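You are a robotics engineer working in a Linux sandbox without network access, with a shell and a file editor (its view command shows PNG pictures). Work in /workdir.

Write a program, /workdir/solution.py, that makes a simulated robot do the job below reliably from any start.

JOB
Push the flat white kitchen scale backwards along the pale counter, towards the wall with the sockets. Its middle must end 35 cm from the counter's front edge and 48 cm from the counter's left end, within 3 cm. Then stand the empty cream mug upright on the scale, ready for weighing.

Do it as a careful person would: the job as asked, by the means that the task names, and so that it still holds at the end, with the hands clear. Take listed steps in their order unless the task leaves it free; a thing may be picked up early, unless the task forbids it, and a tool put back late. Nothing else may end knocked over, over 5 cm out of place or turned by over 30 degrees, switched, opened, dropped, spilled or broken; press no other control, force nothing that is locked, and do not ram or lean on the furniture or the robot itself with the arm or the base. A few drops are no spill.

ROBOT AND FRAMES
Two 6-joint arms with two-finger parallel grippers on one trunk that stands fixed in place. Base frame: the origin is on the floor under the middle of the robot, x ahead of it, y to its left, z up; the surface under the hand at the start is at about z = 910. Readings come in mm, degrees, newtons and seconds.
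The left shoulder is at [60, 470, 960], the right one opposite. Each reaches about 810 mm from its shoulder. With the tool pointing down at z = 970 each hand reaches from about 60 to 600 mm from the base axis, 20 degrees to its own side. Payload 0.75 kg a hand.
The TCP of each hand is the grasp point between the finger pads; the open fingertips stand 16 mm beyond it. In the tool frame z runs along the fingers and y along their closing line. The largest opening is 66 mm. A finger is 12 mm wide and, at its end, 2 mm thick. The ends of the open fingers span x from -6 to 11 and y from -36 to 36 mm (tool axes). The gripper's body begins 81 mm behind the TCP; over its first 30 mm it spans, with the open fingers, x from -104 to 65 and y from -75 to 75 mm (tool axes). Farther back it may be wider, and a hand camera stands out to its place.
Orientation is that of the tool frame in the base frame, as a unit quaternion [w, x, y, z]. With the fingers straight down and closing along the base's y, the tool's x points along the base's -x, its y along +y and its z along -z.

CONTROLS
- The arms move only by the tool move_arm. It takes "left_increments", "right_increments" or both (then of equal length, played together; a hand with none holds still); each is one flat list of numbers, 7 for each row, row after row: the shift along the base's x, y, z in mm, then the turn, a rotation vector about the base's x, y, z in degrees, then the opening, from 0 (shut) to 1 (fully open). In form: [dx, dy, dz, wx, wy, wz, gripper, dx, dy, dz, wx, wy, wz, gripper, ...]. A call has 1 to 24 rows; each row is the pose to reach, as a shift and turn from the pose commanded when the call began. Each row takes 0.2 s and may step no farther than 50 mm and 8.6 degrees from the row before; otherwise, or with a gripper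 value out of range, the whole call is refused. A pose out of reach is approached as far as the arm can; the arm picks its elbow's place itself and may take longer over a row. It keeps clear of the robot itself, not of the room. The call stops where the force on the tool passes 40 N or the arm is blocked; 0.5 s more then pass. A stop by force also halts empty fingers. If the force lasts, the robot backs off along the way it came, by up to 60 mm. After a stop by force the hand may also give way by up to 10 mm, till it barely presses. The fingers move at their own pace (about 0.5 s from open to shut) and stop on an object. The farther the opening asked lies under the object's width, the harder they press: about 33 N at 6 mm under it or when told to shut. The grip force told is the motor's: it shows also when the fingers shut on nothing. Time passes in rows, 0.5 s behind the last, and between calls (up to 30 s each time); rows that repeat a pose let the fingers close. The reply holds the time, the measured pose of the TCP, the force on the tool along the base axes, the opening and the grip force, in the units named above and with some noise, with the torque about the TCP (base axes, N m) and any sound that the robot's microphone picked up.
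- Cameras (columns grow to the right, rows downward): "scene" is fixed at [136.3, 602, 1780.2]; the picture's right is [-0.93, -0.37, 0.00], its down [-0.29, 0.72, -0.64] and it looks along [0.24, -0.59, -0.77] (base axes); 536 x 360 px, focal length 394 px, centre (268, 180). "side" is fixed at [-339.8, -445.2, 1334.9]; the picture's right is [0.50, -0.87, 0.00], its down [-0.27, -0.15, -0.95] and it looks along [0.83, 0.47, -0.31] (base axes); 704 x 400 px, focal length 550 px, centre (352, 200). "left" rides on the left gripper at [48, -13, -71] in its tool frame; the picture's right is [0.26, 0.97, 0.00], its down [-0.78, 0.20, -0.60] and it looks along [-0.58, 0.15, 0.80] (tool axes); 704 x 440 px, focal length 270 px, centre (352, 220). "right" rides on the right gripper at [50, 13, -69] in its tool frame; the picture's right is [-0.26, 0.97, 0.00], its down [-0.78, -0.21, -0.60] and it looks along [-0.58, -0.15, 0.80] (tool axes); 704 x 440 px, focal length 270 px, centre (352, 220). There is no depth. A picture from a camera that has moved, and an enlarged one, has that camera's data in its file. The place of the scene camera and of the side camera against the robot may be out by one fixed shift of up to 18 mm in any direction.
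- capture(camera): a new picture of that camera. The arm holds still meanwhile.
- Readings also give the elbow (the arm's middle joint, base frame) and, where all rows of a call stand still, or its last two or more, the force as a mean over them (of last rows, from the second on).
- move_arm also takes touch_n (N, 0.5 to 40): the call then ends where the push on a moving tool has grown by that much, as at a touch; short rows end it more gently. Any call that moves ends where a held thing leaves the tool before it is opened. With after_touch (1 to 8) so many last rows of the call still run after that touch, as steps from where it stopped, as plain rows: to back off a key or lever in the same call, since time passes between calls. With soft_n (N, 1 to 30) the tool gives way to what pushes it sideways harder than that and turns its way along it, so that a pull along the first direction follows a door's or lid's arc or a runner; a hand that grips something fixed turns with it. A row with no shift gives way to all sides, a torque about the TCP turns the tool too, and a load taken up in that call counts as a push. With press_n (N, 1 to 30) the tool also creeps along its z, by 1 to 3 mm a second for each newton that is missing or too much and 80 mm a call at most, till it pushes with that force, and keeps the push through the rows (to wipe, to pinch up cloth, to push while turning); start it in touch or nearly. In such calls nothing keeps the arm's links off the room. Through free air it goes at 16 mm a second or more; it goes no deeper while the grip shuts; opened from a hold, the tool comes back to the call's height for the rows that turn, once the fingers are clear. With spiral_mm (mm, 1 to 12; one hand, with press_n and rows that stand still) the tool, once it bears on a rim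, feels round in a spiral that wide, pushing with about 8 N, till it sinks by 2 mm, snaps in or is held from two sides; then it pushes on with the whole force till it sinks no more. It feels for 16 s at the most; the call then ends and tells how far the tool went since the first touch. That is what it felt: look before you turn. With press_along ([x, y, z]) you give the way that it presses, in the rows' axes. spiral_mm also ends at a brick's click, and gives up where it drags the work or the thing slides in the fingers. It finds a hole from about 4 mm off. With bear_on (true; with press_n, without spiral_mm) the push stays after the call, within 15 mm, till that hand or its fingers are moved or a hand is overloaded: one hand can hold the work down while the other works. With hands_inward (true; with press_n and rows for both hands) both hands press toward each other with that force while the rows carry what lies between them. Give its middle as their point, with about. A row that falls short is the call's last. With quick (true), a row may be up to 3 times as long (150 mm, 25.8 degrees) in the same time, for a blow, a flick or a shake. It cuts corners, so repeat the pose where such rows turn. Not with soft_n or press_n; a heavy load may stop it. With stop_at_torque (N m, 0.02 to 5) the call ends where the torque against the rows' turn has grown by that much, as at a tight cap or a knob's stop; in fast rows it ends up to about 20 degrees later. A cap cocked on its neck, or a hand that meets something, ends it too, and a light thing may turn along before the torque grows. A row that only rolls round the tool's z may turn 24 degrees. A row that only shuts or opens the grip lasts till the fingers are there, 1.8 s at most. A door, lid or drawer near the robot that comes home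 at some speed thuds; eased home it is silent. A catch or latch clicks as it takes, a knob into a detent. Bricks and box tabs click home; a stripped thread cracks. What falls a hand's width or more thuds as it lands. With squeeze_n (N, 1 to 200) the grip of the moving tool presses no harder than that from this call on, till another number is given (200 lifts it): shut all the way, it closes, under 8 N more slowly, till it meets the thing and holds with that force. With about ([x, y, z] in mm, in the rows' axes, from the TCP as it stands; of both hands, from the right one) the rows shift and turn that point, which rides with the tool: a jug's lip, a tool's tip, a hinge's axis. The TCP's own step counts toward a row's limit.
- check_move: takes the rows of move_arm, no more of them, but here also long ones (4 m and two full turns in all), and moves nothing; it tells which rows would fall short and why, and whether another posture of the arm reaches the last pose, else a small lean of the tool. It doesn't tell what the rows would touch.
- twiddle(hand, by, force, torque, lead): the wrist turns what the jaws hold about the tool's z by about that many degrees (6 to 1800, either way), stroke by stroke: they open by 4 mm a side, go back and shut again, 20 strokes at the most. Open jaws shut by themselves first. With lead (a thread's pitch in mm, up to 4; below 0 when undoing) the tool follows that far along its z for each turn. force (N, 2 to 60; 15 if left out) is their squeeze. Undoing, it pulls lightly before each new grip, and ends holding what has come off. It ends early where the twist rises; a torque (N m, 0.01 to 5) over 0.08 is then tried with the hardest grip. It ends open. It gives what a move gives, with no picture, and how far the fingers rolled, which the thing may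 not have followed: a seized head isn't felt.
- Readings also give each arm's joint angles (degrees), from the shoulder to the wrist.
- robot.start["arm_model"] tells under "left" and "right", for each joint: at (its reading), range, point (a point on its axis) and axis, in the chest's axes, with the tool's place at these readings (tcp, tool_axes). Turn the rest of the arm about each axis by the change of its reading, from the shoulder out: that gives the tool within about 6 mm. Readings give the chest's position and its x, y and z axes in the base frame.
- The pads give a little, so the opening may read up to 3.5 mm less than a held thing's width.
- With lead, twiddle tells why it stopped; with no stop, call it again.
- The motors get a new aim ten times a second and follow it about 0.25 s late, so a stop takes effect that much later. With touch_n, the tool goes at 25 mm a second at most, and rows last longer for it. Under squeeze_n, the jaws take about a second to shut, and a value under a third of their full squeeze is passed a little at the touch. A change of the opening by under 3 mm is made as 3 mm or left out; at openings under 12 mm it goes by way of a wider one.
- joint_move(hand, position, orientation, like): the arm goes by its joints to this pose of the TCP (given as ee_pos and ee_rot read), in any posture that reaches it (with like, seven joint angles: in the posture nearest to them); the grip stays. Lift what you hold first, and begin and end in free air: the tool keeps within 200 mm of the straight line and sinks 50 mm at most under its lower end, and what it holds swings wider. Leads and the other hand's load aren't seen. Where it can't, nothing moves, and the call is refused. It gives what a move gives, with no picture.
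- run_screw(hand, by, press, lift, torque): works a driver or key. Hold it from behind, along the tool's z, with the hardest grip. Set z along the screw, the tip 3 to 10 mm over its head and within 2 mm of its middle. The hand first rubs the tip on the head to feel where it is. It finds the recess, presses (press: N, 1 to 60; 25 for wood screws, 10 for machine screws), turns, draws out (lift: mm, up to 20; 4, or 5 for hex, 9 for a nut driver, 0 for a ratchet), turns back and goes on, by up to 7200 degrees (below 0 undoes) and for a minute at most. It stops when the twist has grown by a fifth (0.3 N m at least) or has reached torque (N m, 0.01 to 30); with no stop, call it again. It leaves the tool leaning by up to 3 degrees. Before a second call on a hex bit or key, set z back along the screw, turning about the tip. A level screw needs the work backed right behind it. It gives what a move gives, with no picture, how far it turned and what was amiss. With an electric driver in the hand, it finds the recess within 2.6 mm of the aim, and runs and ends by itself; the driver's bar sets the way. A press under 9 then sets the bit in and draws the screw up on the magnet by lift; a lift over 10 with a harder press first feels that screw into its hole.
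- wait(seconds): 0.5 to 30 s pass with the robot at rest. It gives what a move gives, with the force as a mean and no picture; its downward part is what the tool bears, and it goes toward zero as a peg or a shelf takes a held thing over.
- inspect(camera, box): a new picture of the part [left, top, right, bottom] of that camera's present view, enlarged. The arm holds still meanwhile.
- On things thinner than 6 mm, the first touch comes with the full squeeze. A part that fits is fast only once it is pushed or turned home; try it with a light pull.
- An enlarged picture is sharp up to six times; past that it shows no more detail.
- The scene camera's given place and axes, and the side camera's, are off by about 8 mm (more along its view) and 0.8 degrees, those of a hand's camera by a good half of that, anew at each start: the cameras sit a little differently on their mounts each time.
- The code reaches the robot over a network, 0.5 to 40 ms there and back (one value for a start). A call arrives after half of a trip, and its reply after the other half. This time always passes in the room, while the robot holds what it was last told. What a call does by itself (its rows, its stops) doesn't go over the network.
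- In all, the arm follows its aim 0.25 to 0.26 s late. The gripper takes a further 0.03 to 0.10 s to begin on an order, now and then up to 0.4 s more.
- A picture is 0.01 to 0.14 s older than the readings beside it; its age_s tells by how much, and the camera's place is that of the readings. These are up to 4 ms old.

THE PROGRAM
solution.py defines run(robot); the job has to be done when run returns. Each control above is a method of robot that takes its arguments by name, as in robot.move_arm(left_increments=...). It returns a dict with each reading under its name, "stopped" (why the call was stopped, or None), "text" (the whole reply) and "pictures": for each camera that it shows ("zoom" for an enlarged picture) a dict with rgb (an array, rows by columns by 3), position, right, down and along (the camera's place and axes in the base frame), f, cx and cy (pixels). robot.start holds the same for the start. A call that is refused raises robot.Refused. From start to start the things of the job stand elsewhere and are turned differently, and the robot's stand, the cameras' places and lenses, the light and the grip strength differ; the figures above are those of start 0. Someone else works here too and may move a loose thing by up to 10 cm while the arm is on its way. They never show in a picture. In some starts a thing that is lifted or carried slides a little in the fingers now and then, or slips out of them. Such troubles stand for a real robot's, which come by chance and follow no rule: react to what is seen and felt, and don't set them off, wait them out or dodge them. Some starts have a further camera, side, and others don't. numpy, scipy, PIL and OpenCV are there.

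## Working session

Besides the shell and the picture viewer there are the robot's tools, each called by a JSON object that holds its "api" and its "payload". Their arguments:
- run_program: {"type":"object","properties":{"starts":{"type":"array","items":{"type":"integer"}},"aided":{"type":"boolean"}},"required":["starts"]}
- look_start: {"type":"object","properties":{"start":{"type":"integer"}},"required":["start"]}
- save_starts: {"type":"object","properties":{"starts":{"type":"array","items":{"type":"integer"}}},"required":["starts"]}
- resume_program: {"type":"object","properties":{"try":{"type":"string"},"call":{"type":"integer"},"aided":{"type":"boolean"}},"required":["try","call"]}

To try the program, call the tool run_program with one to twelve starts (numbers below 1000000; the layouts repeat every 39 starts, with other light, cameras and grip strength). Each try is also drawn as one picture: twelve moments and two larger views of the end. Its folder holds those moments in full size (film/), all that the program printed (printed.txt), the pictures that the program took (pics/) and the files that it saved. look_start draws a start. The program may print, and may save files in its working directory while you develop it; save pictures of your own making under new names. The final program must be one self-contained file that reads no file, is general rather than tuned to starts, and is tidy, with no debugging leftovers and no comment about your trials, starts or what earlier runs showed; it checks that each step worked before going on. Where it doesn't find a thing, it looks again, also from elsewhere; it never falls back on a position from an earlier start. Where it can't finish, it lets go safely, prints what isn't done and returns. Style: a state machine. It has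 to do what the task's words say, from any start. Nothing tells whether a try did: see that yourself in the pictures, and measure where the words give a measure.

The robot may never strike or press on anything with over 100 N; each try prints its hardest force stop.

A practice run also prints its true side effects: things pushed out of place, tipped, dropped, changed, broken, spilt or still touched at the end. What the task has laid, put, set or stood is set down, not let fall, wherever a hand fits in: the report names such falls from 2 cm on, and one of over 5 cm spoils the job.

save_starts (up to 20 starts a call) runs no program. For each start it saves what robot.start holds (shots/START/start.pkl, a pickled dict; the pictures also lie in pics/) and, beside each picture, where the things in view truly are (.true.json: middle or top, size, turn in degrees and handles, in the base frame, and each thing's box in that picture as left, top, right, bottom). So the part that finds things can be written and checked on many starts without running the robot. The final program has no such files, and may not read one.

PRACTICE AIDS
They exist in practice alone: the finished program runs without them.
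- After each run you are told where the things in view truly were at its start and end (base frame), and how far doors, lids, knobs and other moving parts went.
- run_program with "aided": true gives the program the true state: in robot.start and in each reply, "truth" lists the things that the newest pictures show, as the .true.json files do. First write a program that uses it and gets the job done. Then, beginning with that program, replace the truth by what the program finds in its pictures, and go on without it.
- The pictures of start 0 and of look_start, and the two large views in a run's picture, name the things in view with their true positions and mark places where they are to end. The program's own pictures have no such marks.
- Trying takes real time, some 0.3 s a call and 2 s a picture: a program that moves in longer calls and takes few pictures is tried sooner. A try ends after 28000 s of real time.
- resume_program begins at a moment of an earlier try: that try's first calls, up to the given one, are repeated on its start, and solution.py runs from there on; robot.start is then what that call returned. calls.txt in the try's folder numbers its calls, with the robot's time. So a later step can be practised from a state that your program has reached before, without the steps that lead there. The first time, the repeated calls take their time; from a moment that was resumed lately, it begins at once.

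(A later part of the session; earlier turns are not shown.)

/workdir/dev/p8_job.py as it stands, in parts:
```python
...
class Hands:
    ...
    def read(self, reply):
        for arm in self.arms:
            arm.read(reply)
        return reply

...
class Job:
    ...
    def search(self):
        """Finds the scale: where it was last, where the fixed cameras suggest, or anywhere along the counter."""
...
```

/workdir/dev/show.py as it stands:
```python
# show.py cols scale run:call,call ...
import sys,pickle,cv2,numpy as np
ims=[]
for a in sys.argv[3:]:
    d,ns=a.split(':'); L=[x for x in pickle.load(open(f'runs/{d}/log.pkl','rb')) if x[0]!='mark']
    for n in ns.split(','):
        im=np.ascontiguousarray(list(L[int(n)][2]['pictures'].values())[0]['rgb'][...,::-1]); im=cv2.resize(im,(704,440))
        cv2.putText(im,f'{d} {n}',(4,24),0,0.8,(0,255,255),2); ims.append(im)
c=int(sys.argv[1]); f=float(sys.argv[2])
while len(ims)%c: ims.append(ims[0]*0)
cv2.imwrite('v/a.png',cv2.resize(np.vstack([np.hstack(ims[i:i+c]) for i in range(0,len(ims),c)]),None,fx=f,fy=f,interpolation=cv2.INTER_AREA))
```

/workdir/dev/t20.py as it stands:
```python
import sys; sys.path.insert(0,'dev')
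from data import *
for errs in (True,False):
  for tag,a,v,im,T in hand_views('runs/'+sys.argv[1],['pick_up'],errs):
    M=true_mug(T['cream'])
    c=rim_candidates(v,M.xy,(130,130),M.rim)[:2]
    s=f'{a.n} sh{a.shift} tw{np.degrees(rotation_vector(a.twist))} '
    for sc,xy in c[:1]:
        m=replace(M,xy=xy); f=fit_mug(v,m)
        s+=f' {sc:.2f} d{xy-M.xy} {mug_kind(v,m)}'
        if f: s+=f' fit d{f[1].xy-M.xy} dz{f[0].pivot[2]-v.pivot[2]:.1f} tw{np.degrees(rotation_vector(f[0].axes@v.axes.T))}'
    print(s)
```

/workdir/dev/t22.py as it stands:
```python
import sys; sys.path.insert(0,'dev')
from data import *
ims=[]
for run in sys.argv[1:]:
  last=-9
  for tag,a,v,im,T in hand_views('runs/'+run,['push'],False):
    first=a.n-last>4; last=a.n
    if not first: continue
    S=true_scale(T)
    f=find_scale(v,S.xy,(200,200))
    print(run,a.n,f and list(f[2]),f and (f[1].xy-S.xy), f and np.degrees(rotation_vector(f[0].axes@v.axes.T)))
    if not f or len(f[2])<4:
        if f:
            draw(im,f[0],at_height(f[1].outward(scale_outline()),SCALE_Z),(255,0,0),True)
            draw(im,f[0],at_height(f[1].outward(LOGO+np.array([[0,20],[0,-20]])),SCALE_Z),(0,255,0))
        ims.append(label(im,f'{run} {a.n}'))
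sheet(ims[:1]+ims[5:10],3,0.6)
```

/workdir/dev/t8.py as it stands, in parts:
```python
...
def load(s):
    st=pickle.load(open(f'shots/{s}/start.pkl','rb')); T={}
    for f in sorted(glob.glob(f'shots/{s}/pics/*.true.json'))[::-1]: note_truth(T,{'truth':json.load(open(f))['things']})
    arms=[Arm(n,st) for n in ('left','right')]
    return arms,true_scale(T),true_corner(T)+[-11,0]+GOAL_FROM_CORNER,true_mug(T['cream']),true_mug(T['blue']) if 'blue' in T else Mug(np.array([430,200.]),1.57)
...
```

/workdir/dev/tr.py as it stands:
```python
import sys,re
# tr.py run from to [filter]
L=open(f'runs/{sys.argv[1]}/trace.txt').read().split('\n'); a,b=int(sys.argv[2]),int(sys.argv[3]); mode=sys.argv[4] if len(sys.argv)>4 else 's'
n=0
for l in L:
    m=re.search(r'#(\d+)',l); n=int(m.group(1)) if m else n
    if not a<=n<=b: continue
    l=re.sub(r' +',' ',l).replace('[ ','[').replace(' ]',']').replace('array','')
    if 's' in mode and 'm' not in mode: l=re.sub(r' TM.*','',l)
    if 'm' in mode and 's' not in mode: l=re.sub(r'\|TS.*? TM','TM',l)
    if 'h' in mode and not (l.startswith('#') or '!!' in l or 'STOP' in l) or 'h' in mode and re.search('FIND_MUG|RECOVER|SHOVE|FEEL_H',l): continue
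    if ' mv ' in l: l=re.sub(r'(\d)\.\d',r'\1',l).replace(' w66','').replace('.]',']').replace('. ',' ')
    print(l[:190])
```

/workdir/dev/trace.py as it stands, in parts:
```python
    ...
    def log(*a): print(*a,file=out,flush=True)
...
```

View /workdir/v/a.png

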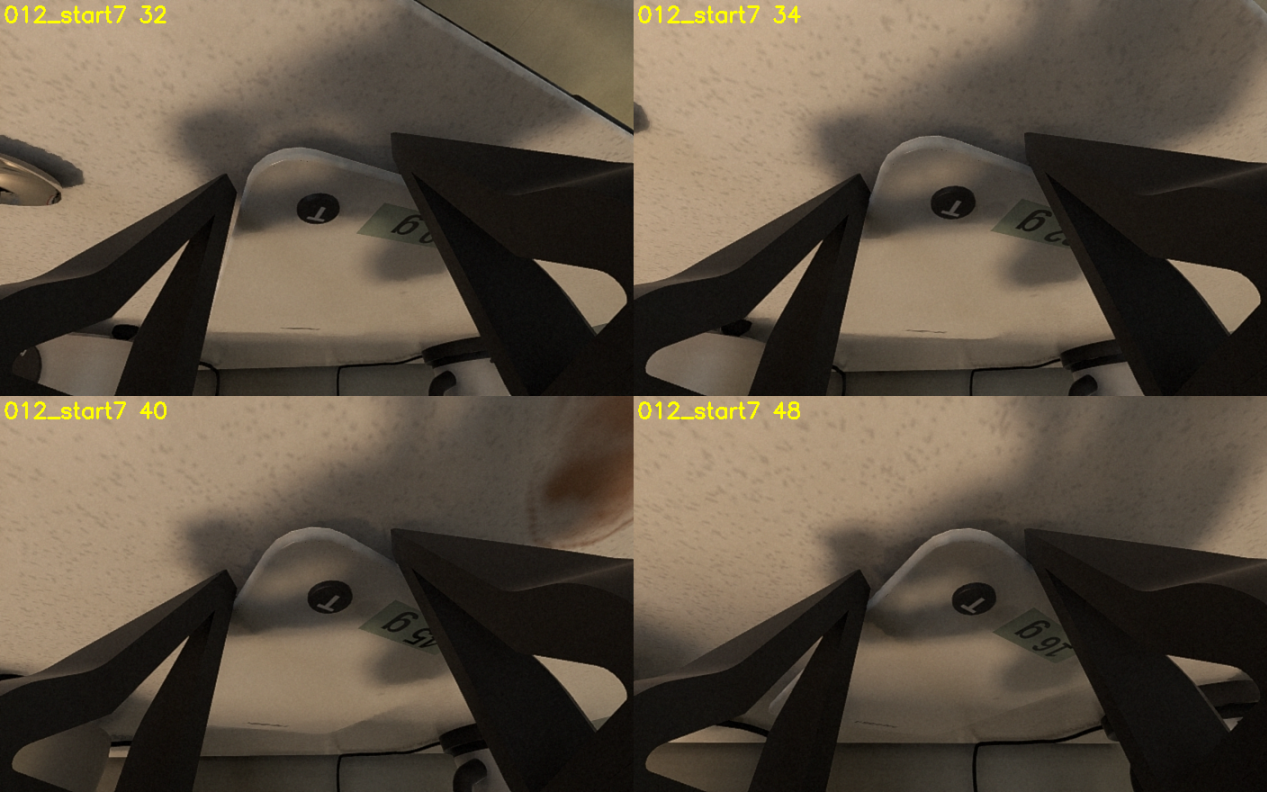

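```bash
cd /workdir; cat > dev/t26.py <<'E'
import sys,re,glob,numpy as np
for f in sorted(sum([glob.glob(f'runs/{r}_*/trace.txt') for r in sys.argv[1:]],[])):
    L=open(f).read().replace('[ ','[').split('\n'); st=None; out=[]
    for l in L:
        if l.startswith('#'):
            if st=='SHOVE' and len(seq)>3:
                p=np.array(seq[2:]); d=p[-1]-p[0]; h=np.radians(abs(hold)); gap=66*np.array([np.sin(h),np.cos(h)])
                neutral=np.sign(hold)*np.degrees(np.arctan2(85-gap[1],110-gap[0])) if 0<abs(hold)<80 else hold
                H=np.array(hand[3:]); dh=H[min(len(H)-3,20)]-H[0]; way=np.degrees(np.arctan2(sh[1],sh[0]))-p[0,2]
                print(f.split('/')[1][:12].ljust(12),arm[0],f'hold{hold:4.0f} t{tilt} off{way-neutral:5.1f} len{np.hypot(*sh):4.0f} err',(d[:2]-sh).round(),'yaw',' '.join(f'{y-p[0,2]:.0f}' for y in p[1:,2]))
            st=l.split()[2]; seq=[]; hand=[]
            m=re.search(r'PUSH (\w+) hold(\S+) tilt(\d+) shift\[(.*?)\]',l)
            if m: arm,hold,tilt,sh=m.group(1),float(m.group(2)),m.group(3),np.array(m.group(4).split(),float)
        elif st=='SHOVE':
            m=re.search(r'TS\[(.*?)\](-?\d+)',l)
            if m: seq.append([*map(float,m.group(1).split()),float(m.group(2))])
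            m=re.search(r' at\[(.*?)\]',l)
            if m: hand.append(list(map(float,m.group(1).split())))
E
python3 dev/t26.py 011 012 | sort -k2,2 -k4,4n
```

```text
011_start1   l hold -60 t30 off  0.6 len 148 err [ 1. -1.] yaw 1 1 0 1 0 1
012_start2   l hold -48 t30 off  0.4 len 124 err [-0. -1.] yaw 1 0 0 1 1
012_start8   r hold -30 t12 off  0.7 len 151 err [1. 0.] yaw 0 -1 1 0 0 0
011_start1   r hold   0 t18 off -2.2 len  74 err [-2.  7.] yaw 2 2 2
011_start3   r hold   0 t18 off -2.4 len  65 err [1. 5.] yaw 2 2 2
011_start7   r hold   0 t12 off  2.1 len  50 err [-17.   4.] yaw 0 1
011_start7   r hold   0 t12 off -0.1 len  47 err [-16.   6.] yaw 0 2
012_start2   r hold   0 t12 off -1.1 len 105 err [-4.  4.] yaw 0 1 1 0
012_start4   r hold   0 t12 off  2.2 len 163 err [2. 1.] yaw 0 0 1 0 0 0
012_start5   r hold   0 t12 off -0.4 len  67 err [-0.  4.] yaw 1 1 0
012_start8   r hold   0 t12 off  0.7 len 109 err [0. 2.] yaw 0 0 0 0
012_start9   r hold   0 t12 off -0.1 len  34 err [2. 3.] yaw 0 0
011_start3   r hold  30 t12 off  0.7 len 183 err [-11.   2.] yaw 0 1 0 1 1 1 2
012_start5   r hold  30 t12 off  0.3 len 112 err [  1. -12.] yaw -2 -5 -7 -8
012_start5   r hold  30 t12 off -2.1 len  83 err [-2. -2.] yaw -1 0 -2
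012_start6   r hold  30 t12 off  2.5 len 188 err [  6. -18.] yaw -2 -5 -8 -9 -10 -12 -12
012_start9   r hold  30 t12 off -0.1 len 163 err [ 0. -9.] yaw -1 -2 -3 -4 -4 -5
012_start9   r hold  30 t12 off -1.9 len  28 err [-3. -2.] yaw -1
012_start7   r hold  36 t12 off  2.7 len 225 err [  6. -23.] yaw -2 -6 -9 -11 -13 -16 -18 -20
011_start7   r hold  54 t12 off  0.4 len 165 err [-11.  -8.] yaw -1 -1 -2 -3 -3 -4
012_start13  l hold -60 t24 off  0.2 len  86 err [2. 3.] yaw 2 3 2
011_start14  l hold   0 t12 off  0.3 len 133 err [-5. -4.] yaw -3 -3 -3 -2 -2
011_start11  r hold -36 t0 off -1.9 len  49 err [-7. -0.] yaw -1 -1
012_start13  r hold -30 t36 off  2.3 len  48 err [ 4. -5.] yaw -1 -1
011_start11  r hold   0 t12 off -0.7 len 119 err [-7.  0.] yaw 1 1 0 1
012_start10  r hold   0 t12 off -0.4 len 233 err [2. 2.] yaw 2 2 1 1 1 1 1 0
012_start13  r hold   0 t12 off -2.1 len 121 err [-48.   9.] yaw 0 0 0
011_start14  r hold  30 t36 off  1.4 len 137 err [ 3. -3.] yaw -1 -2 -3 -4 -4
011_start17  r hold  30 t36 off  0.4 len  69 err [-9. -6.] yaw -1 -1 -1
012_start19  r hold  30 t12 off -0.5 len  67 err [-0. -5.] yaw 0 -1 -2
012_start15  r hold  42 t6 off  1.9 len 194 err [-4.  2.] yaw 1 1 2 3 3 3 4
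012_start12  r hold  54 t6 off  2.2 len 246 err [ 7. -0.] yaw -2 -3 -5 -6 -7 -7 -6 -6 -6
012_start15  r hold  54 t12 off  0.4 len 177 err [-108.  -96.] yaw 0 -2
012_start19  r hold  60 t12 off  0.4 len 193 err [  4. -16.] yaw 0 -1 -2 -3 -4 -6 -7
```

```bash
cd /workdir; for s in 13 15 12 9 4; do echo == $s; python3 dev/tr.py 012_start$s 0 300 sh | grep -v "SURVEY\|CARRY\|SET_D\|SEARCH" | sed 's/others.*|/|/' | cut -c1-130; done; grep -h BIG runs/012*/trace.txt | sed 's/ \+/ /g' | cut -c1-170
```

```text
== 13
#15 29s CHOOSE miss[185.5 -59.3] |TS[439. -67.]0 d[3. -3.6]0.2
#15 29s PICK_UP left s1 t6 h60 turn0 to[405. 170.]1005.0 |TS[439. -67.]0 d[3. -3.6]0.2
#38 58s CHOOSE miss[186.1 -59.3] |TS[439. -67.]0 d[-0.7 0.1]0.2
#38 58s PUSH left hold-60 tilt24 shift[61.4 -59.9] |TS[439. -67.]0 d[-0.7 0.1]0.2
#71 101s CHOOSE miss[120.5 -0.2] |TS[505. -127.]2 d[1.4 -3.2]-0.1
#71 101s PUSH right hold0 tilt12 shift[120.5 -0.2] |TS[505. -127.]2 d[1.4 -3.2]-0.1
#104 144s CHOOSE miss[47.2 -10.5] |TS[577. -118.]2 d[3.5 -2.8]-0.2
#104 144s PUSH right hold-30 tilt36 shift[46.5 -13.] |TS[577. -118.]2 d[3.5 -2.8]-0.2
#135 189s CHOOSE miss[-3.4 9.3] |TS[627. -137.]1 d[4.5 -4.6]0.0
#135 189s PICK_UP left s-1 t6 h-126 turn0 to[350. 17.6]1005.0 |TS[627. -137.]1 d[4.5 -4.6]0.0
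#163 236s CHOOSE miss[-2.9 3.] |TS[627. -137.]1 d[7.5 -3.3]0.3
#163 236s PICK_UP right s1 t39 h54 turn-6 to[624.1 -146.3]1023.0 |TS[627. -137.]1 d[7.5 -3.3]0.3
#199 292s CHOOSE miss[-5.7 10.9] |TS[627. -137.]1 d[2.8 -5.6]0.5
#200 297s END |TS[627. -137.]1 d[2.8 -5.6]0.5
== 15
#30 68s CHOOSE miss[202.9 113.2] |TS[422. -290.]0 d[1.2 -10.7]0.4
#30 68s PUSH right hold54 tilt12 shift[136.4 112.8] |TS[422. -290.]0 d[1.2 -10.7]0.4
 #53 mv r at[344 -354 932] err[-12 -11 -1] F[2 1 0] w65 BIG sag[0 0 -0 -0 -0 0] STOP stopped in row 4 (right hand): the force on t
 #55 mv r at[362 -342 933] err[-17 -18 -2] F[2 2 -0] w65 BIG sag[0 0 -0 -0 -0 0] STOP stopped in row 5 (right hand): the force on 
 #57 mv r at[366 -339 933] err[-36 -34 -3] F[2 3 1] w65 BIG sag[0 0 -0 -0 -0 0] STOP stopped in row 3 (right hand): the force on t
#63 111s CHOOSE miss[170.6 92.6] |TS[453. -271.]-2 d[0.9 -11.8]0.1
#63 111s PUSH right hold42 tilt6 shift[170.6 92.6] |TS[453. -271.]-2 d[0.9 -11.8]0.1
#104 158s CHOOSE miss[3.7 -6.5] |TS[620. -176.]2 d[1. -9.5]-0.3
#104 158s PICK_UP right s1 t33 h42 turn0 to[621. -185.5]1023.0 |TS[620. -176.]2 d[1. -9.5]-0.3
 !! Setback("the mug isn't where it was")
#115 183s CHOOSE miss[3.3 -5.5] |TS[620. -176.]2 d[1.6 -10.6]-0.6
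#115 183s PICK_UP right s1 t33 h54 turn-6 to[621.6 -186.6]1023.0 |TS[620. -176.]2 d[1.6 -10.6]-0.6
#150 229s CHOOSE miss[1.9 -4.4] |TS[620. -176.]2 d[0.5 -14.3]-0.2
#151 235s END |TS[620. -176.]2 d[0.5 -14.3]-0.2
== 12
#10 19s CHOOSE miss[262.2 95.7] |TS[363. -270.]0 d[0.8 -7.2]0.3
#10 19s PUSH right hold30 tilt6 shift[262.2 95.7] |TS[363. -270.]0 d[0.8 -7.2]0.3
 !! Setback("the scale isn't before the fingers")
#22 42s CHOOSE miss[189.7 157.5] |TS[434. -332.]-2 d[6.7 -5.7]-0.3
#22 42s PUSH right hold60 tilt0 shift[189.5 157.8] |TS[434. -332.]-2 d[6.7 -5.7]-0.3
 !! Setback("the scale isn't where it was")
#30 64s CHOOSE miss[190. 156.3] |TS[434. -332.]-2 d[5.3 -6.6]-0.2
#30 64s PUSH right hold54 tilt6 shift[190. 156.3] |TS[434. -332.]-2 d[5.3 -6.6]-0.2
 #60 mv r at[441 -317 933] err[-12 -10 -0] F[8 3 3] BIG sag[0 0 -0 0 -1 0] STOP stopped in row 4 (right hand): the force on the to
#75 116s CHOOSE miss[-7.7 -3.3] |TS[631. -176.]-8 d[6.5 -5.8]0.2
#75 116s PICK_UP right s1 t36 h60 turn-6 to[637.5 -181.8]1023.0 |TS[631. -176.]-8 d[6.5 -5.8]0.2
#106 160s CHOOSE miss[-8.5 -2.2] |TS[631. -176.]-8 d[5.9 -12.]0.5
#107 166s END |TS[631. -176.]-8 d[5.9 -12.]0.5
== 9
#11 21s CHOOSE miss[217.4 55.] |TS[408. -232.]0 d[2.5 -15.2]-0.1
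#11 21s PUSH right hold30 tilt12 shift[153.6 55.1] |TS[408. -232.]0 d[2.5 -15.2]-0.1
#50 67s CHOOSE miss[63.5 5.] |TS[562. -186.]-5 d[3.6 -10.7]-0.1
#50 67s PUSH right hold0 tilt12 shift[33.4 -3.] |TS[562. -186.]-5 d[3.6 -10.7]-0.1
#81 107s CHOOSE miss[27.9 3.9] |TS[597. -186.]-5 d[4.4 -11.5]0.6
#81 107s PUSH right hold30 tilt12 shift[27.4 6.3] |TS[597. -186.]-5 d[4.4 -11.5]0.6
#112 148s CHOOSE miss[4.6 -0.7] |TS[621. -182.]-5 d[3.1 -11.]-0.4
#112 148s PICK_UP right s-1 t33 h0 turn0 to[624.1 -193.]1023.0 |TS[621. -182.]-5 d[3.1 -11.]-0.4
 !! Setback("the mug isn't where it was")
#121 173s CHOOSE miss[4.6 1.1] |TS[621. -182.]-5 d[5.6 -10.9]-0.6
#121 173s PICK_UP right s1 t33 h84 turn-36 to[626.6 -192.9]1023.0 |TS[621. -182.]-5 d[5.6 -10.9]-0.6
#169 252s CHOOSE miss[3.9 -11.3] |TS[621. -182.]-5 d[1.5 -9.3]1.2
#171 262s END |TS[621. -182.]-5 d[1.5 -9.3]1.2
== 4
#9 16s CHOOSE miss[162.3 9.7] |TS[462. -140.]0 d[10.4 -8.6]-0.3
#9 16s PUSH right hold0 tilt12 shift[162.5 6.2] |TS[462. -140.]0 d[10.4 -8.6]-0.3
 #33 mv r at[363 -139 932] err[-11 2 -1] F[9 10 4] STOP stopped in row 5 (right hand): the force on the tool passed its limit 
#50 67s CHOOSE miss[-3.4 2.1] |TS[628. -133.]0 d[8.3 -4.1]-0.5
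#50 67s PICK_UP right s1 t45 h84 turn-30 to[636.3 -137.1]1023.0 |TS[628. -133.]0 d[8.3 -4.1]-0.5
 !! Setback("the cream mug isn't to be seen standing")
#104 156s CHOOSE miss[-1.4 -4.2] |TS[628. -133.]0 d[9.3 -6.2]1.1
#105 163s END |TS[628. -133.]0 d[9.3 -6.2]1.1
 #10 mv l at[ 258. 477.5 1108.9] err[-12. -2.5 -21.1] F[9.6 0.2 9.2] w66.0 BIG sag[ 0.6 -3.5 7.3 -1.7 -3.7 2.7] 
 #54 mv l at[ 400.1 123.8 1086.4] err[ -6.1 8.4 -11. ] F[-15. 17.5 -10.8] w66.0 BIG sag[ 0.8 -3.3 6.7 -1.9 -3.4 2.3] 
 #81 mv l at[ 259.5 480.4 1116.1] err[-10.5 0.4 -13.9] F[ 8.9 -1. 8.5] w65.8 BIG sag[ 0.3 -3.6 6.1 -0.3 -3.8 -2.3] 
 #108 mv r at[ 595. -108.7 1011. ] err[-0.6 -2.1 15. ] F[22.1 12.5 8. ] w6.8 BIG sag[ 0.4 -2.2 0.4 -1.3 -1.2 0.7] 
 #4 mv l at[ 310.1 -77.6 1067.9] err[ 1.6 -0.2 -15.6] F[-13.6 18.1 -4.1] w66.0 BIG sag[0. 0. 0. 0. 0. 0.] 
 #60 mv r at[ 441.3 -317.5 933. ] err[-12.6 -10.5 -0.8] F[8.4 3.3 3.1] w66.0 BIG sag[ 0.8 0.1 -0.2 0. -1. 0.4] STOP stopped in row 4 (right hand): the force on the tool p
 #77 mv r at[ 314.3 -62. 1067. ] err[-15.1 5.7 -3.8] F[ -7.4 -11.8 -3.7] w66.0 BIG sag[ 2.6 -0.6 1.5 -1.1 -1.5 1.8] 
 #102 mv r at[ 606.2 -162.2 1085.3] err[ 0.3 -1.4 18. ] F[-25.1 -9.1 -11.3] w65.8 BIG sag[ 0.7 -1.6 -0.5 -0.9 -0.7 0.1] 
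 #198 mv l at[ 481.5 -75.8 1116.2] err[ 1.3 4.1 -16.1] F[-14.4 15.8 -3.3] w66.0 BIG sag[ 0.3 -1.2 2.6 -1.4 -1. 2. ] 
 #53 mv r at[ 344.8 -354.8 932.7] err[-12.9 -11.8 -1.1] F[2.8 1.4 0.6] w65.9 BIG sag[ 0.3 0.4 -0.2 -0.6 -0.7 0.7] STOP stopped in row 4 (right hand): the force on the too
 #55 mv r at[ 362.6 -342.2 933. ] err[-17.9 -18. -2.3] F[ 2.1 2. -0.5] w65.9 BIG sag[ 0.3 0.4 -0.2 -0.6 -0.7 0.7] STOP stopped in row 5 (right hand): the force on the too
 #57 mv r at[ 366.4 -339.8 933. ] err[-36.8 -34.4 -3.8] F[2.7 3. 1. ] w65.9 BIG sag[ 0.3 0.4 -0.2 -0.6 -0.7 0.7] STOP stopped in row 3 (right hand): the force on the tool
 #113 mv r at[ 319.2 58.3 1061.8] err[-12.9 7.9 -9. ] F[ -7.7 -23.1 -10.5] w66.0 BIG sag[ 1.8 -0.4 1.1 -1.5 -1.2 1.6] 
 #52 mv r at[ 314.2 112.8 1060.6] err[-12.6 6.7 -12.5] F[ -9.4 -19.6 -6.3] w66.0 BIG sag[ 2.1 -0.7 1.6 -1.3 -0.9 1.1] 
 #87 mv l at[ 486.3 -105.3 1109.8] err[ -0.9 5.4 -19.8] F[-16.5 21.6 -6.8] w66.0 BIG sag[ 0.2 -2.2 4.3 -1.5 -1.3 2.2] 
 #10 mv l at[ 257.2 478. 1116.5] err[-12.8 -2. -13.5] F[ 9.9 -0.3 9.2] w66.0 BIG sag[ 0.4 -3.1 6. -1.2 -2.9 2.4] 
 #12 mv l at[ 260.4 478.6 1113. ] err[ -9.6 -1.4 -17. ] F[ 8.5 -2.7 8.9] w65.9 BIG sag[ 0.3 -3. 5.4 -0.8 -3.3 2. ] 
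 #110 mv r at[ 371.9 32.9 1065.5] err[-11. 5.8 -11.8] F[-10.6 -18.6 -6.3] w66.1 BIG sag[ 1.6 0.1 1. -1.3 -1.5 1.4] 
 #80 mv l at[ 325.8 78.4 1292.1] err[ -6.1 -13.3 -3.8] F[-12.9 15.7 -23.9] w66.1 BIG sag[-2.4 -0.3 1.5 1.7 -1.8 -2.1] 
 #114 mv r at[ 365.1 30.5 1062.1] err[ -5.2 8.8 -11.2] F[ -8.2 -25.8 -10.2] w66.1 BIG sag[ 0.8 0.1 0.1 -0.7 -0.3 0.6] 
 #123 mv r at[ 447.9 -50.4 1060.2] err[ -3.4 4.3 -16.3] F[-14.7 -13.5 -4.7] w66.1 BIG sag[ 0.6 0.3 0.3 -0.5 -0.2 0.5] 
 #162 mv l at[ 462.7 -48.8 1201.6] err[ 9.2 6.4 -10.8] F[-16.7 15.1 -7.6] w66.1 BIG sag[ 0.7 -1.8 4. -1.9 -2.4 1.9] 
 #171 mv l at[ 261.1 480.6 1117.8] err[ -8.9 0.6 -12.2] F[ 2.3 -2. 9.4] w66.1 BIG sag[ 0.1 -3.4 5.8 -0.6 -3.7 -2.9] 
```

```bash
cd /workdir; python3 dev/tr.py 012_start15 42 58 s | cut -c1-110;  python3 dev/tr.py 012_start12 54 64 s | cut -c1-110; python3 dev/tr.py 012_start4 28 37 s | cut -c1-110; python3 dev/tr.py 012_start13 88 100 s | cut -c1-110; python3 dev/show.py 3 0.6 012_start15:52,54,58 012_start12:61 012_start4:34 012_start13:98
```

```text
 #42 mv r at[316 -381 927] err[0 0 1] F[1 0 17] w65 
 #43 mv r at[316 -381 927] err[0 0 6] F[-0 -1 31] w65 
 #44 mv r at[316 -381 927] err[-0 0 0] F[-0 -3 13] w65 
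 #45 mv r at[317 -383 958] err[2 -1 -0] F[0 1 -10] w65 
#45 90s SHOVE |TS[422. -290.]0 d[-1. -1.3]0.4
 #46 mv r at[306 -390 976] err[-0 0 0] F[0 1 -11] w65 
 #47 pic right |TS[422. -290.]0 d[-1. -1.3]0.4
 #48 mv r at[315 -379 947] err[-1 1 -0] F[2 -0 7] w65 
 #49 pic right |TS[422. -290.]0 d[-0.5 -1.6]0.4
 #50 mv r at[325 -372 935] err[0 -0 -0] F[-11 -5 -1] w65 
 #51 mv r at[335 -361 934] err[0 0 0] F[-11 -5 -1] w65 
 #52 pic right |TS[422. -290.]0 d[-0.8 -1.2]0.4
 #53 mv r at[344 -354 932] err[-12 -11 -1] F[2 1 0] w65 BIG sag[0 0 -0 -0 -0 0] STOP stopped in row 4 (right h
 #54 pic right |TS[431. -284.]0 d[-0.8 0.3]0.4
 #55 mv r at[362 -342 933] err[-17 -18 -2] F[2 2 -0] w65 BIG sag[0 0 -0 -0 -0 0] STOP stopped in row 5 (right 
 #56 pic right |TS[450. -273.]-2 d[-3. 3.1]2.4
 #57 mv r at[366 -339 933] err[-36 -34 -3] F[2 3 1] w65 BIG sag[0 0 -0 -0 -0 0] STOP stopped in row 3 (right h
 #58 mv r at[359 -345 952] err[1 -0 -3] F[13 5 -1] w65 
 #54 mv r at[389 -358 933] err[-0 0 0] F[-15 -8 5] 
 #55 pic right |TS[480. -297.]-5 d[-1.7 2.9]2.8
 #56 mv r at[412 -341 933] err[0 0 -0] F[-15 -9 7] 
 #57 pic right |TS[503. -281.]-7 d[-3.1 4.7]4.8
 #58 mv r at[432 -325 933] err[-0 -0 -0] F[-16 -10 7] 
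 #59 pic right |TS[525. -265.]-8 d[-4.7 5.5]5.8
 #60 mv r at[441 -317 933] err[-12 -10 -0] F[8 3 3] BIG sag[0 0 -0 0 -1 0] STOP stopped in row 4 (right hand):
 #61 pic right |TS[534. -258.]-9 d[-4.8 5.8]6.8
 #62 mv r at[475 -285 933] err[0 4 -2] F[-15 -9 -0] 
 #63 pic right |TS[569. -226.]-9 d[-4. 3.3]6.8
 #64 mv r at[496 -271 934] err[0 0 -1] F[-17 -8 -1] 
 #28 mv r at[319 -144 946] err[-0 -2 -1] F[0 2 6] 
 #29 pic right |TS[462. -140.]0 d[-0.6 -2.4]-0.3
 #30 mv r at[335 -140 937] err[1 2 1] F[-8 -9 -0] 
 #31 mv r at[344 -142 935] err[-3 0 1] F[-12 -12 3] 
 #32 pic right |TS[463. -140.]0 d[0.4 -3.4]-0.3
 #33 mv r at[363 -139 932] err[-11 2 -1] F[9 10 4] STOP stopped in row 5 (right hand): the force on the tool p
 #34 pic right |TS[482. -136.]0 d[-3.3 -6.8]-0.3
 #35 mv r at[398 -136 934] err[-3 3 -0] F[-14 -10 1] 
 #36 pic right |TS[516. -134.]0 d[-2. -7.5]-0.3
 #37 mv r at[429 -138 934] err[-0 1 -0] F[-14 -10 0] 
 #88 mv r at[370 -140 949] err[-0 -1 1] F[-3 -2 3] 
 #89 pic right |TS[505. -127.]2 d[7. -7.3]-0.1
 #90 mv r at[379 -135 937] err[0 1 1] F[-10 -11 -1] 
 #91 mv r at[393 -137 932] err[0 0 -1] F[-12 -12 -3] 
 #92 pic right |TS[505. -127.]2 d[3.3 -6.4]-0.1
 #93 mv r at[412 -135 932] err[-4 1 -1] F[-15 -11 0] 
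 #94 pic right |TS[524. -124.]2 d[3.4 -9.4]-0.1
 #95 mv r at[441 -138 933] err[0 -0 -0] F[-16 -11 -3] 
 #96 pic right |TS[554. -121.]2 d[2.9 -12.5]-0.1
 #97 mv r at[464 -137 932] err[-0 0 -1] F[-19 -11 -1] 
 #98 pic right |TS[577. -118.]2 d[3. -15.5]-0.1
 #99 mv r at[458 -138 952] err[3 -0 -3] F[0 -0 -8] 
 #100 mv r at[433 -140 981] err[-0 -1 -0] F[15 14 0] 
#100 134s SURVEY |TS[577. -118.]2 d[3. -15.5]-0.1Traceback (most recent call last):
  File "/workdir/dev/show.py", line 7, in <module>
    im=np.ascontiguousarray(list(L[int(n)][2]['pictures'].values())[0]['rgb'][...,::-1]); im=cv2.resize(im,(704,440))
                            ~~~~~~~~~~~~~~~~~~~~~~~~~~~~~~~~~~~~~~~^^^
IndexError: list index out of range
```

View /workdir/v/a.png

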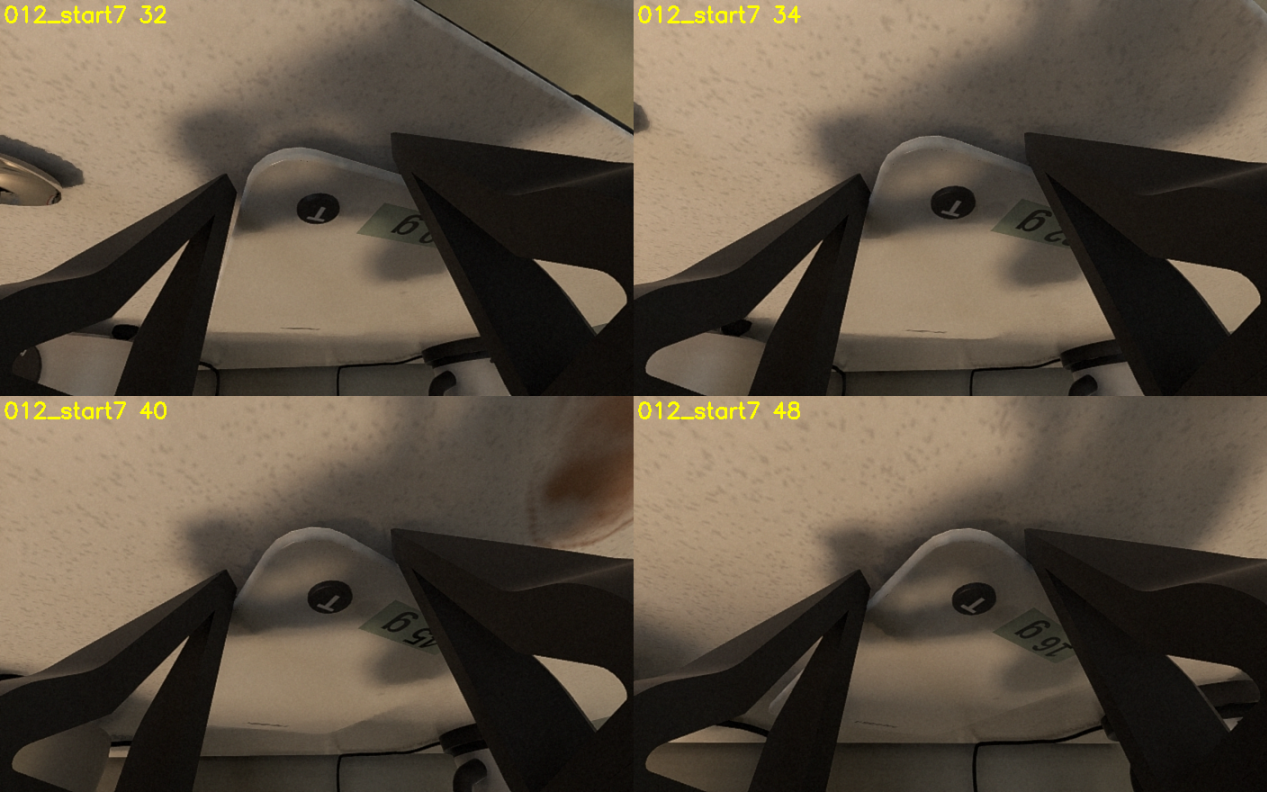

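```bash
cd /workdir; python3 - <<'E'
import pickle
for r,ns in (('012_start15',(53,55,57)),('012_start12',(60,)),('012_start4',(33,))):
    L=[x for x in pickle.load(open(f'runs/{r}/log.pkl','rb')) if x[0]!='mark']
    for n in ns: print(r,n,L[n][2]['stopped'],L[n][2].get('sound'), L[n][2]['right_joint angles'],L[n][2]['right_moment'])
print(L[33][2]['text'][600:1800])
E
python3 dev/show.py 3 0.6 012_start15:52,54,56 012_start12:61 012_start4:34 012_start13:98
```

```text
012_start15 53 stopped in row 4 (right hand): the force on the tool passed its limit at 40 N (the readings are from after the stop); the commanded pose is now the measured one None [18.2, -9.2, 0.0, 126.3, 7.2, 54.8, -40.9] [0.04, -0.3, -0.05]
012_start15 55 stopped in row 5 (right hand): the force on the tool passed its limit at 40 N (the readings are from after the stop); the commanded pose is now the measured one None [20.0, -5.2, 0.0, 121.9, 5.7, 55.3, -38.3] [0.1, -0.48, -0.07]
012_start15 57 stopped in row 3 (right hand): the force on the tool passed its limit at 40 N (the readings are from after the stop); the commanded pose is now the measured one None [20.4, -4.2, 0.0, 120.8, 5.3, 55.7, -37.5] [-0.02, -0.48, -0.05]
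012_start12 60 stopped in row 4 (right hand): the force on the tool passed its limit at 40 N (the readings are from after the stop); the commanded pose is now the measured one None [17.7, 9.6, 0.0, 102.7, 9.7, 61.3, -35.1] [-0.26, -0.27, 0.02]
012_start4 33 stopped in row 5 (right hand): the force on the tool passed its limit at 40 N (the readings are from after the stop); the commanded pose is now the measured one None [51.6, 15.4, 0.0, 95.2, -10.6, 61.0, 55.2] [-0.47, 0.22, -0.02]
 about the tool's z of: [120.0, -230.0]
chest position: [0.0, -0.0, 960.0]
chest axes: [[1.0, 0.0, 0.0], [0.0, 1.0, 0.0], [0.0, 0.0, 1.0]]
stops so far: 1, the hardest at 40 N
stopped in row 5 (right hand): the force on the tool passed its limit at 40 N (the readings are from after the stop); the commanded pose is now the measured one
```

View /workdir/v/a.png

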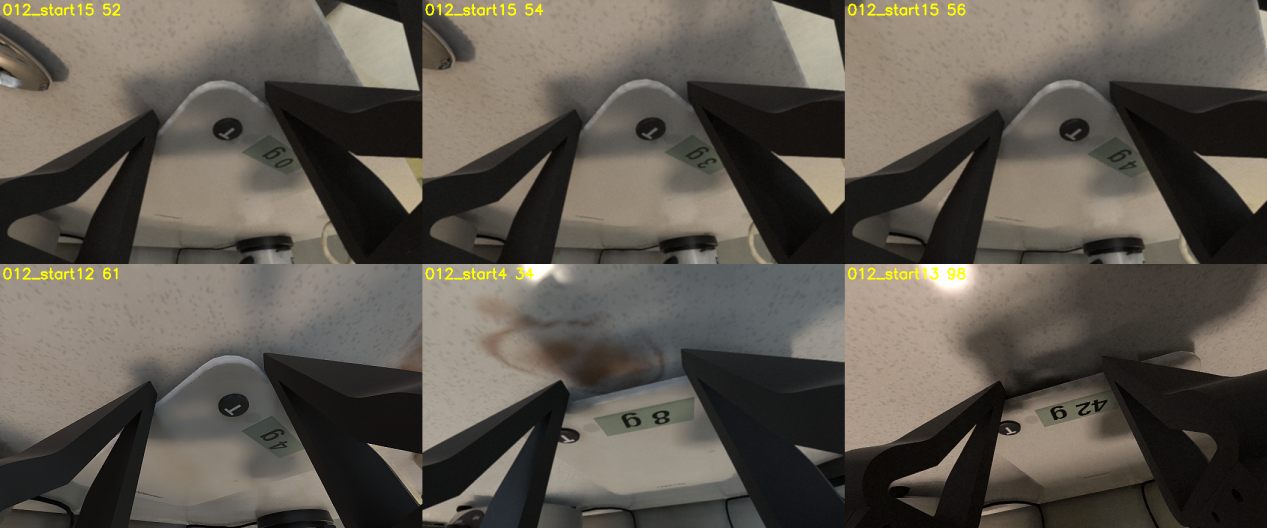

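```bash
cd /workdir; python3 dev/t20.py 012_start15 | head -3; python3 dev/t20.py 012_start9 | head -3;  python3 dev/t22.py 012_start12 | cut -c1-150; python3 dev/tr.py 012_start12 22 26 s | cut -c1-130; python3 dev/tr.py 012_start4 72 104 m | grep -v " mv " | cut -c1-120; python3 dev/tr.py 012_start15 0 30 s | grep -v " mv " | cut -c1-120;  python3 dev/tr.py 012_start9 148 170 s | grep -v " mv " | cut -c1-120
```

```text
107 sh[0. 0. 0.] tw[0. 0. 0.]  0.69 d[4.5 0. ] cream fit d[ 1.1 -2. ] dz-3.0 tw[0.1 1.2 0. ]
109 sh[ 0.  -0.  -2.4] tw[0.6 1.4 0. ]  0.51 d[7.5 4.5] cream fit d[4.  2.6] dz1.1 tw[1.8 1.7 0. ]
118 sh[0. 0. 0.] tw[0. 0. 0.]  0.73 d[-1.5 -3. ] cream fit d[ 0.  -1.5] dz2.5 tw[-0.4  1.2 -0. ]
115 sh[0. 0. 0.] tw[0. 0. 0.]  0.76 d[12.  -4.5] cream fit d[-6.5  2.3] dz-4.6 tw[ 1.  2. -0.]
125 sh[0. 0. 0.] tw[0. 0. 0.]  0.76 d[ 0.  -1.5] cream fit d[-2.4 -0.3] dz-1.9 tw[ 0.8  2.3 -0. ]
127 sh[ 0.   0.  -1.4] tw[ 0.8  2.3 -0. ]  0.78 d[3.  4.5] cream fit d[-2.2  1.7] dz-3.0 tw[ 0.6  3.4 -0. ]
012_start12 14 ['left end', 'right end', 'button', 'logo'] [-1.9 -3.4] [-5.5 -2.7  0. ]
012_start12 26 ['left end', 'button', 'logo'] [14.9 13. ] [-2.1  4.8 -0. ]
012_start12 34 ['left end', 'right end', 'button', 'logo'] [ 5.7 -2.3] [-6.  -0.2  0. ]
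 #22 pic left |TS[434. -332.]-2 d[-77. 68.4]2.3
 trust l dP[-0. 0. -2.] dA[0.3 -0.2 -0.2] tw[-2.7 1.6 -1.1] tcp[-0. 0. 9.6] calTrue
#22 42s FIND_MUG |TS[434. -332.]-2 d[6.7 -5.7]-0.3
#22 42s CHOOSE miss[189.7 157.5] others[([385., 200.])] |TS[434. -332.]-2 d[6.7 -5.7]-0.3
#22 42s PUSH right hold60 tilt0 shift[189.5 157.8] |TS[434. -332.]-2 d[6.7 -5.7]-0.3
 #23 mv l at[262 479 1122] err[-7 -0 -7] F[8 -2 6] 
 #24 mv r at[294 -479 1062] err[-1 0 -1] F[-1 -2 6] 
 #25 mv r at[295 -479 1021] err[-1 0 -0] F[0 1 5] 
 #26 pic right |TS[434. -332.]-2 d[6.7 -5.7]-0.3
 !! Setback("the scale isn't where it was")
#26 53s RECOVER |TS[434. -332.]-2 d[14.9 13.]-5.5
#26 53s SURVEY |TS[434. -332.]-2 d[14.9 13.]-5.5
 #72 pic right TM[572.4 -52.8] z938.0 t3 d[-9.3 -9.9]3
 #74 pic right TM[604.1 -91.9] z934.0 t3 d[-4.4 -8.]7
 #76 pic right TM[645.8 -130.1] z935.0 t3 d[-9.5 -7.]11
#76 106s SET_DOWN TM[645.8 -130.1] z935.0 t3 d[-9.5 -7.]11
#82 114s SURVEY TM[651.2 -128.] z928.0 t0 d[-14.9 -9.1]-16
 #86 pic left TM[651.2 -128.] z928.0 t0 d[-14.9 -9.1]-16
 trust l dP[-0. 0. -3.3] dA[-1.5 0.3 0.1] tw[-3. 2.6 4.6] tcp[-0. -0. -9.5] calTrue
#86 126s FIND_MUG TM[651.2 -128.] z928.0 t0 d[-14.9 -9.1]-16
 #89 pic left TM[651.2 -128.] z928.0 t0 d[-14.9 -9.1]-16
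 #92 pic left TM[651.2 -128.] z928.0 t0 d[-14.9 -9.1]-16
 #94 pic left TM[651.2 -128.] z928.0 t0 d[-14.9 -9.1]-16
 #96 pic left TM[651.2 -128.] z928.0 t0 d[-14.9 -9.1]-16
 #98 pic left TM[651.2 -128.] z928.0 t0 d[-14.9 -9.1]-16
 #101 pic left TM[651.2 -128.] z928.0 t0 d[-14.9 -9.1]-16
 !! Setback("the cream mug isn't to be seen standing")
#101 152s RECOVER TM[651.2 -128.] z928.0 t0 d[-14.9 -9.1]-16
#101 152s SURVEY TM[651.2 -128.] z928.0 t0 d[-14.9 -9.1]-16
 #104 pic left TM[651.2 -128.] z928.0 t0 d[-14.9 -9.1]-16
 trust l dP[-0. 0. -8.] dA[0.5 -0.4 0.2] tw[-2.5 2.2 4.8] tcp[-0. -0. -17.6] calTrue
#104 156s FIND_MUG TM[651.2 -128.] z928.0 t0 d[9.8 -6.5]-16
#104 156s CHOOSE miss[-1.4 -4.2] others[([388. , 242.1])] TM[651.2 -128.] z928.0 t0 d[9.8 -6.5]-16
#0 0s SEARCH |TS[422. -290.]0
 #1 pic scene |TS[422. -290.]0
 #2 pic side |TS[422. -290.]0
 #6 pic left |TS[422. -290.]0
 trust l dP[0. -0. -6.4] dA[-0.2 -6.9 0.] tw[-0.2 -6.9 0.] tcp[0. -0. -6.4] calTrue
#6 10s SURVEY |TS[422. -290.]0 d[30.5 12.7]6.2
 #9 pic left |TS[422. -290.]0 d[30.5 12.7]6.2
 #11 pic left |TS[422. -290.]0 d[35.5 4.3]5.7
 #15 pic left |TS[422. -290.]0 d[35.5 4.3]5.7
 #17 pic left |TS[422. -290.]0 d[58.1 -104.]4.0
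 #19 pic left |TS[422. -290.]0 d[58.1 -104.]4.0
#19 42s SEARCH |TS[422. -290.]0 d[58.1 -104.]4.0
 #20 pic scene |TS[422. -290.]0 d[58.1 -104.]4.0
 #21 pic side |TS[422. -290.]0 d[58.1 -104.]4.0
 #23 pic left |TS[422. -290.]0 d[58.1 -104.]4.0
 trust l dP[0. 0. -18.4] dA[2.8 -7.8 0.] tw[2.8 -7.8 -0.] tcp[0. 0. -18.4] calTrue
#23 48s SURVEY |TS[422. -290.]0 d[-1. -10.9]-0.8
 #28 pic left |TS[422. -290.]0 d[-1. -10.9]-0.8
 #30 pic left |TS[422. -290.]0 d[0.3 -13.]0.3
 trust l dP[-0. -0. 5.3] dA[-0.6 2.7 -5.] tw[1.9 -5.3 -5.] tcp[0. -0. -13.1] calTrue
#30 68s FIND_MUG |TS[422. -290.]0 d[1.2 -10.7]0.4
#30 68s CHOOSE miss[202.9 113.2] others[([403. , 178.1])] |TS[422. -290.]0 d[1.2 -10.7]0.4
#30 68s PUSH right hold54 tilt12 shift[136.4 112.8] |TS[422. -290.]0 d[1.2 -10.7]0.4
#149 207s SURVEY |TS[621. -182.]-5 d[5.6 -10.9]-0.6
 #153 pic left |TS[621. -182.]-5 d[5.6 -10.9]-0.6
 #155 pic left |TS[621. -182.]-5 d[5.6 -10.9]-0.6
 #157 pic left |TS[621. -182.]-5 d[5.6 -10.9]-0.6
 #159 pic left |TS[621. -182.]-5 d[1. -3.6]1.6
#159 229s SEARCH |TS[621. -182.]-5 d[1. -3.6]1.6
 #160 pic scene |TS[621. -182.]-5 d[1. -3.6]1.6
 #161 pic side |TS[621. -182.]-5 d[1. -3.6]1.6
 #163 pic left |TS[621. -182.]-5 d[1. -3.6]1.6
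 trust l dP[0. 0. -12.] dA[-5.6 1.1 0.] tw[-5.6 1.1 0.] tcp[0. 0. -12.] calTrue
#163 236s SURVEY |TS[621. -182.]-5 d[2.4 -23.]1.1
 #167 pic left |TS[621. -182.]-5 d[2.4 -23.]1.1
 #169 pic left |TS[621. -182.]-5 d[2.4 -23.]1.1
 trust l dP[-0. 0. -10.2] dA[-3.5 0.8 1.5] tw[-3.5 0.8 1.5] tcp[-0. 0. -10.2] calTrue
#169 252s FIND_MUG |TS[621. -182.]-5 d[1.5 -9.3]1.2
#169 252s CHOOSE miss[3.9 -11.3] others[([365.5, 183.2])] |TS[621. -182.]-5 d[1.5 -9.3]1.2
```

```bash
cd /workdir; python3 dev/tr.py 012_start9 112 116 m | grep -v " mv " | cut -c1-150;  python3 dev/tr.py 012_start15 104 110 m | grep -v " mv " | cut -c1-150; python3 dev/show.py 3 0.66 012_start4:86,89,92 012_start15:6,9,15 012_start9:153,155,157
```

```text
 #112 pic left TM[414.7 30.2] z910.0 t0 d[3.3 -9.1]2
 trust l dP[-0. 0. -1.3] dA[-0. 0. -0.] tw[-1.4 1.3 0.9] tcp[-0. 0. 3.6] calFalse
#112 148s FIND_MUG TM[414.7 30.2] z910.0 t0 d[3.3 -7.5]2
#112 148s CHOOSE miss[4.6 -0.7] others[([368.5, 187.7])] TM[414.7 30.2] z910.0 t0 d[3.3 -7.5]2
#112 148s PICK_UP right s-1 t33 h0 turn0 to[624.1 -193.]1023.0 TM[414.7 30.2] z910.0 t0 d[3.3 -7.5]2
 #115 pic right TM[479.7 -9.8] z910.0 t0 d[-61.7 32.5]2
 !! Setback("the mug isn't where it was")
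#115 158s RECOVER TM[479.7 -9.8] z910.0 t0 d[-4.6 7.7]None
#115 158s SURVEY TM[479.7 -9.8] z910.0 t0 d[-4.6 7.7]None
 #104 pic left TM[373.1 24.3] z910.0 t0 d[-1.6 -8.6]3
 trust l dP[0. 0. -0.8] dA[-0.9 -0.2 -0.8] tw[3.6 -4.5 -5.] tcp[0. -0. -12.6] calTrue
#104 158s FIND_MUG TM[373.1 24.3] z910.0 t0 d[-1.6 -6.7]0
#104 158s CHOOSE miss[3.7 -6.5] others[([394. , 190.1])] TM[373.1 24.3] z910.0 t0 d[-1.6 -6.7]0
#104 158s PICK_UP right s1 t33 h42 turn0 to[621. -185.5]1023.0 TM[373.1 24.3] z910.0 t0 d[-1.6 -6.7]0
 #107 pic right TM[373.1 24.3] z910.0 t0 d[-1.6 -6.7]0
 trust r dP[0. -0. -2.4] dA[0.6 1.4 0.] tw[0.6 1.4 0.] tcp[0. -0. -2.4] calTrue
 #109 pic right TM[431.7 45.8] z910.0 t0 d[-58.2 -22.5]-2
 !! Setback("the mug isn't where it was")
#109 170s RECOVER TM[431.7 45.8] z910.0 t0 d[4. 2.5]None
#109 170s SURVEY TM[431.7 45.8] z910.0 t0 d[4. 2.5]None
```

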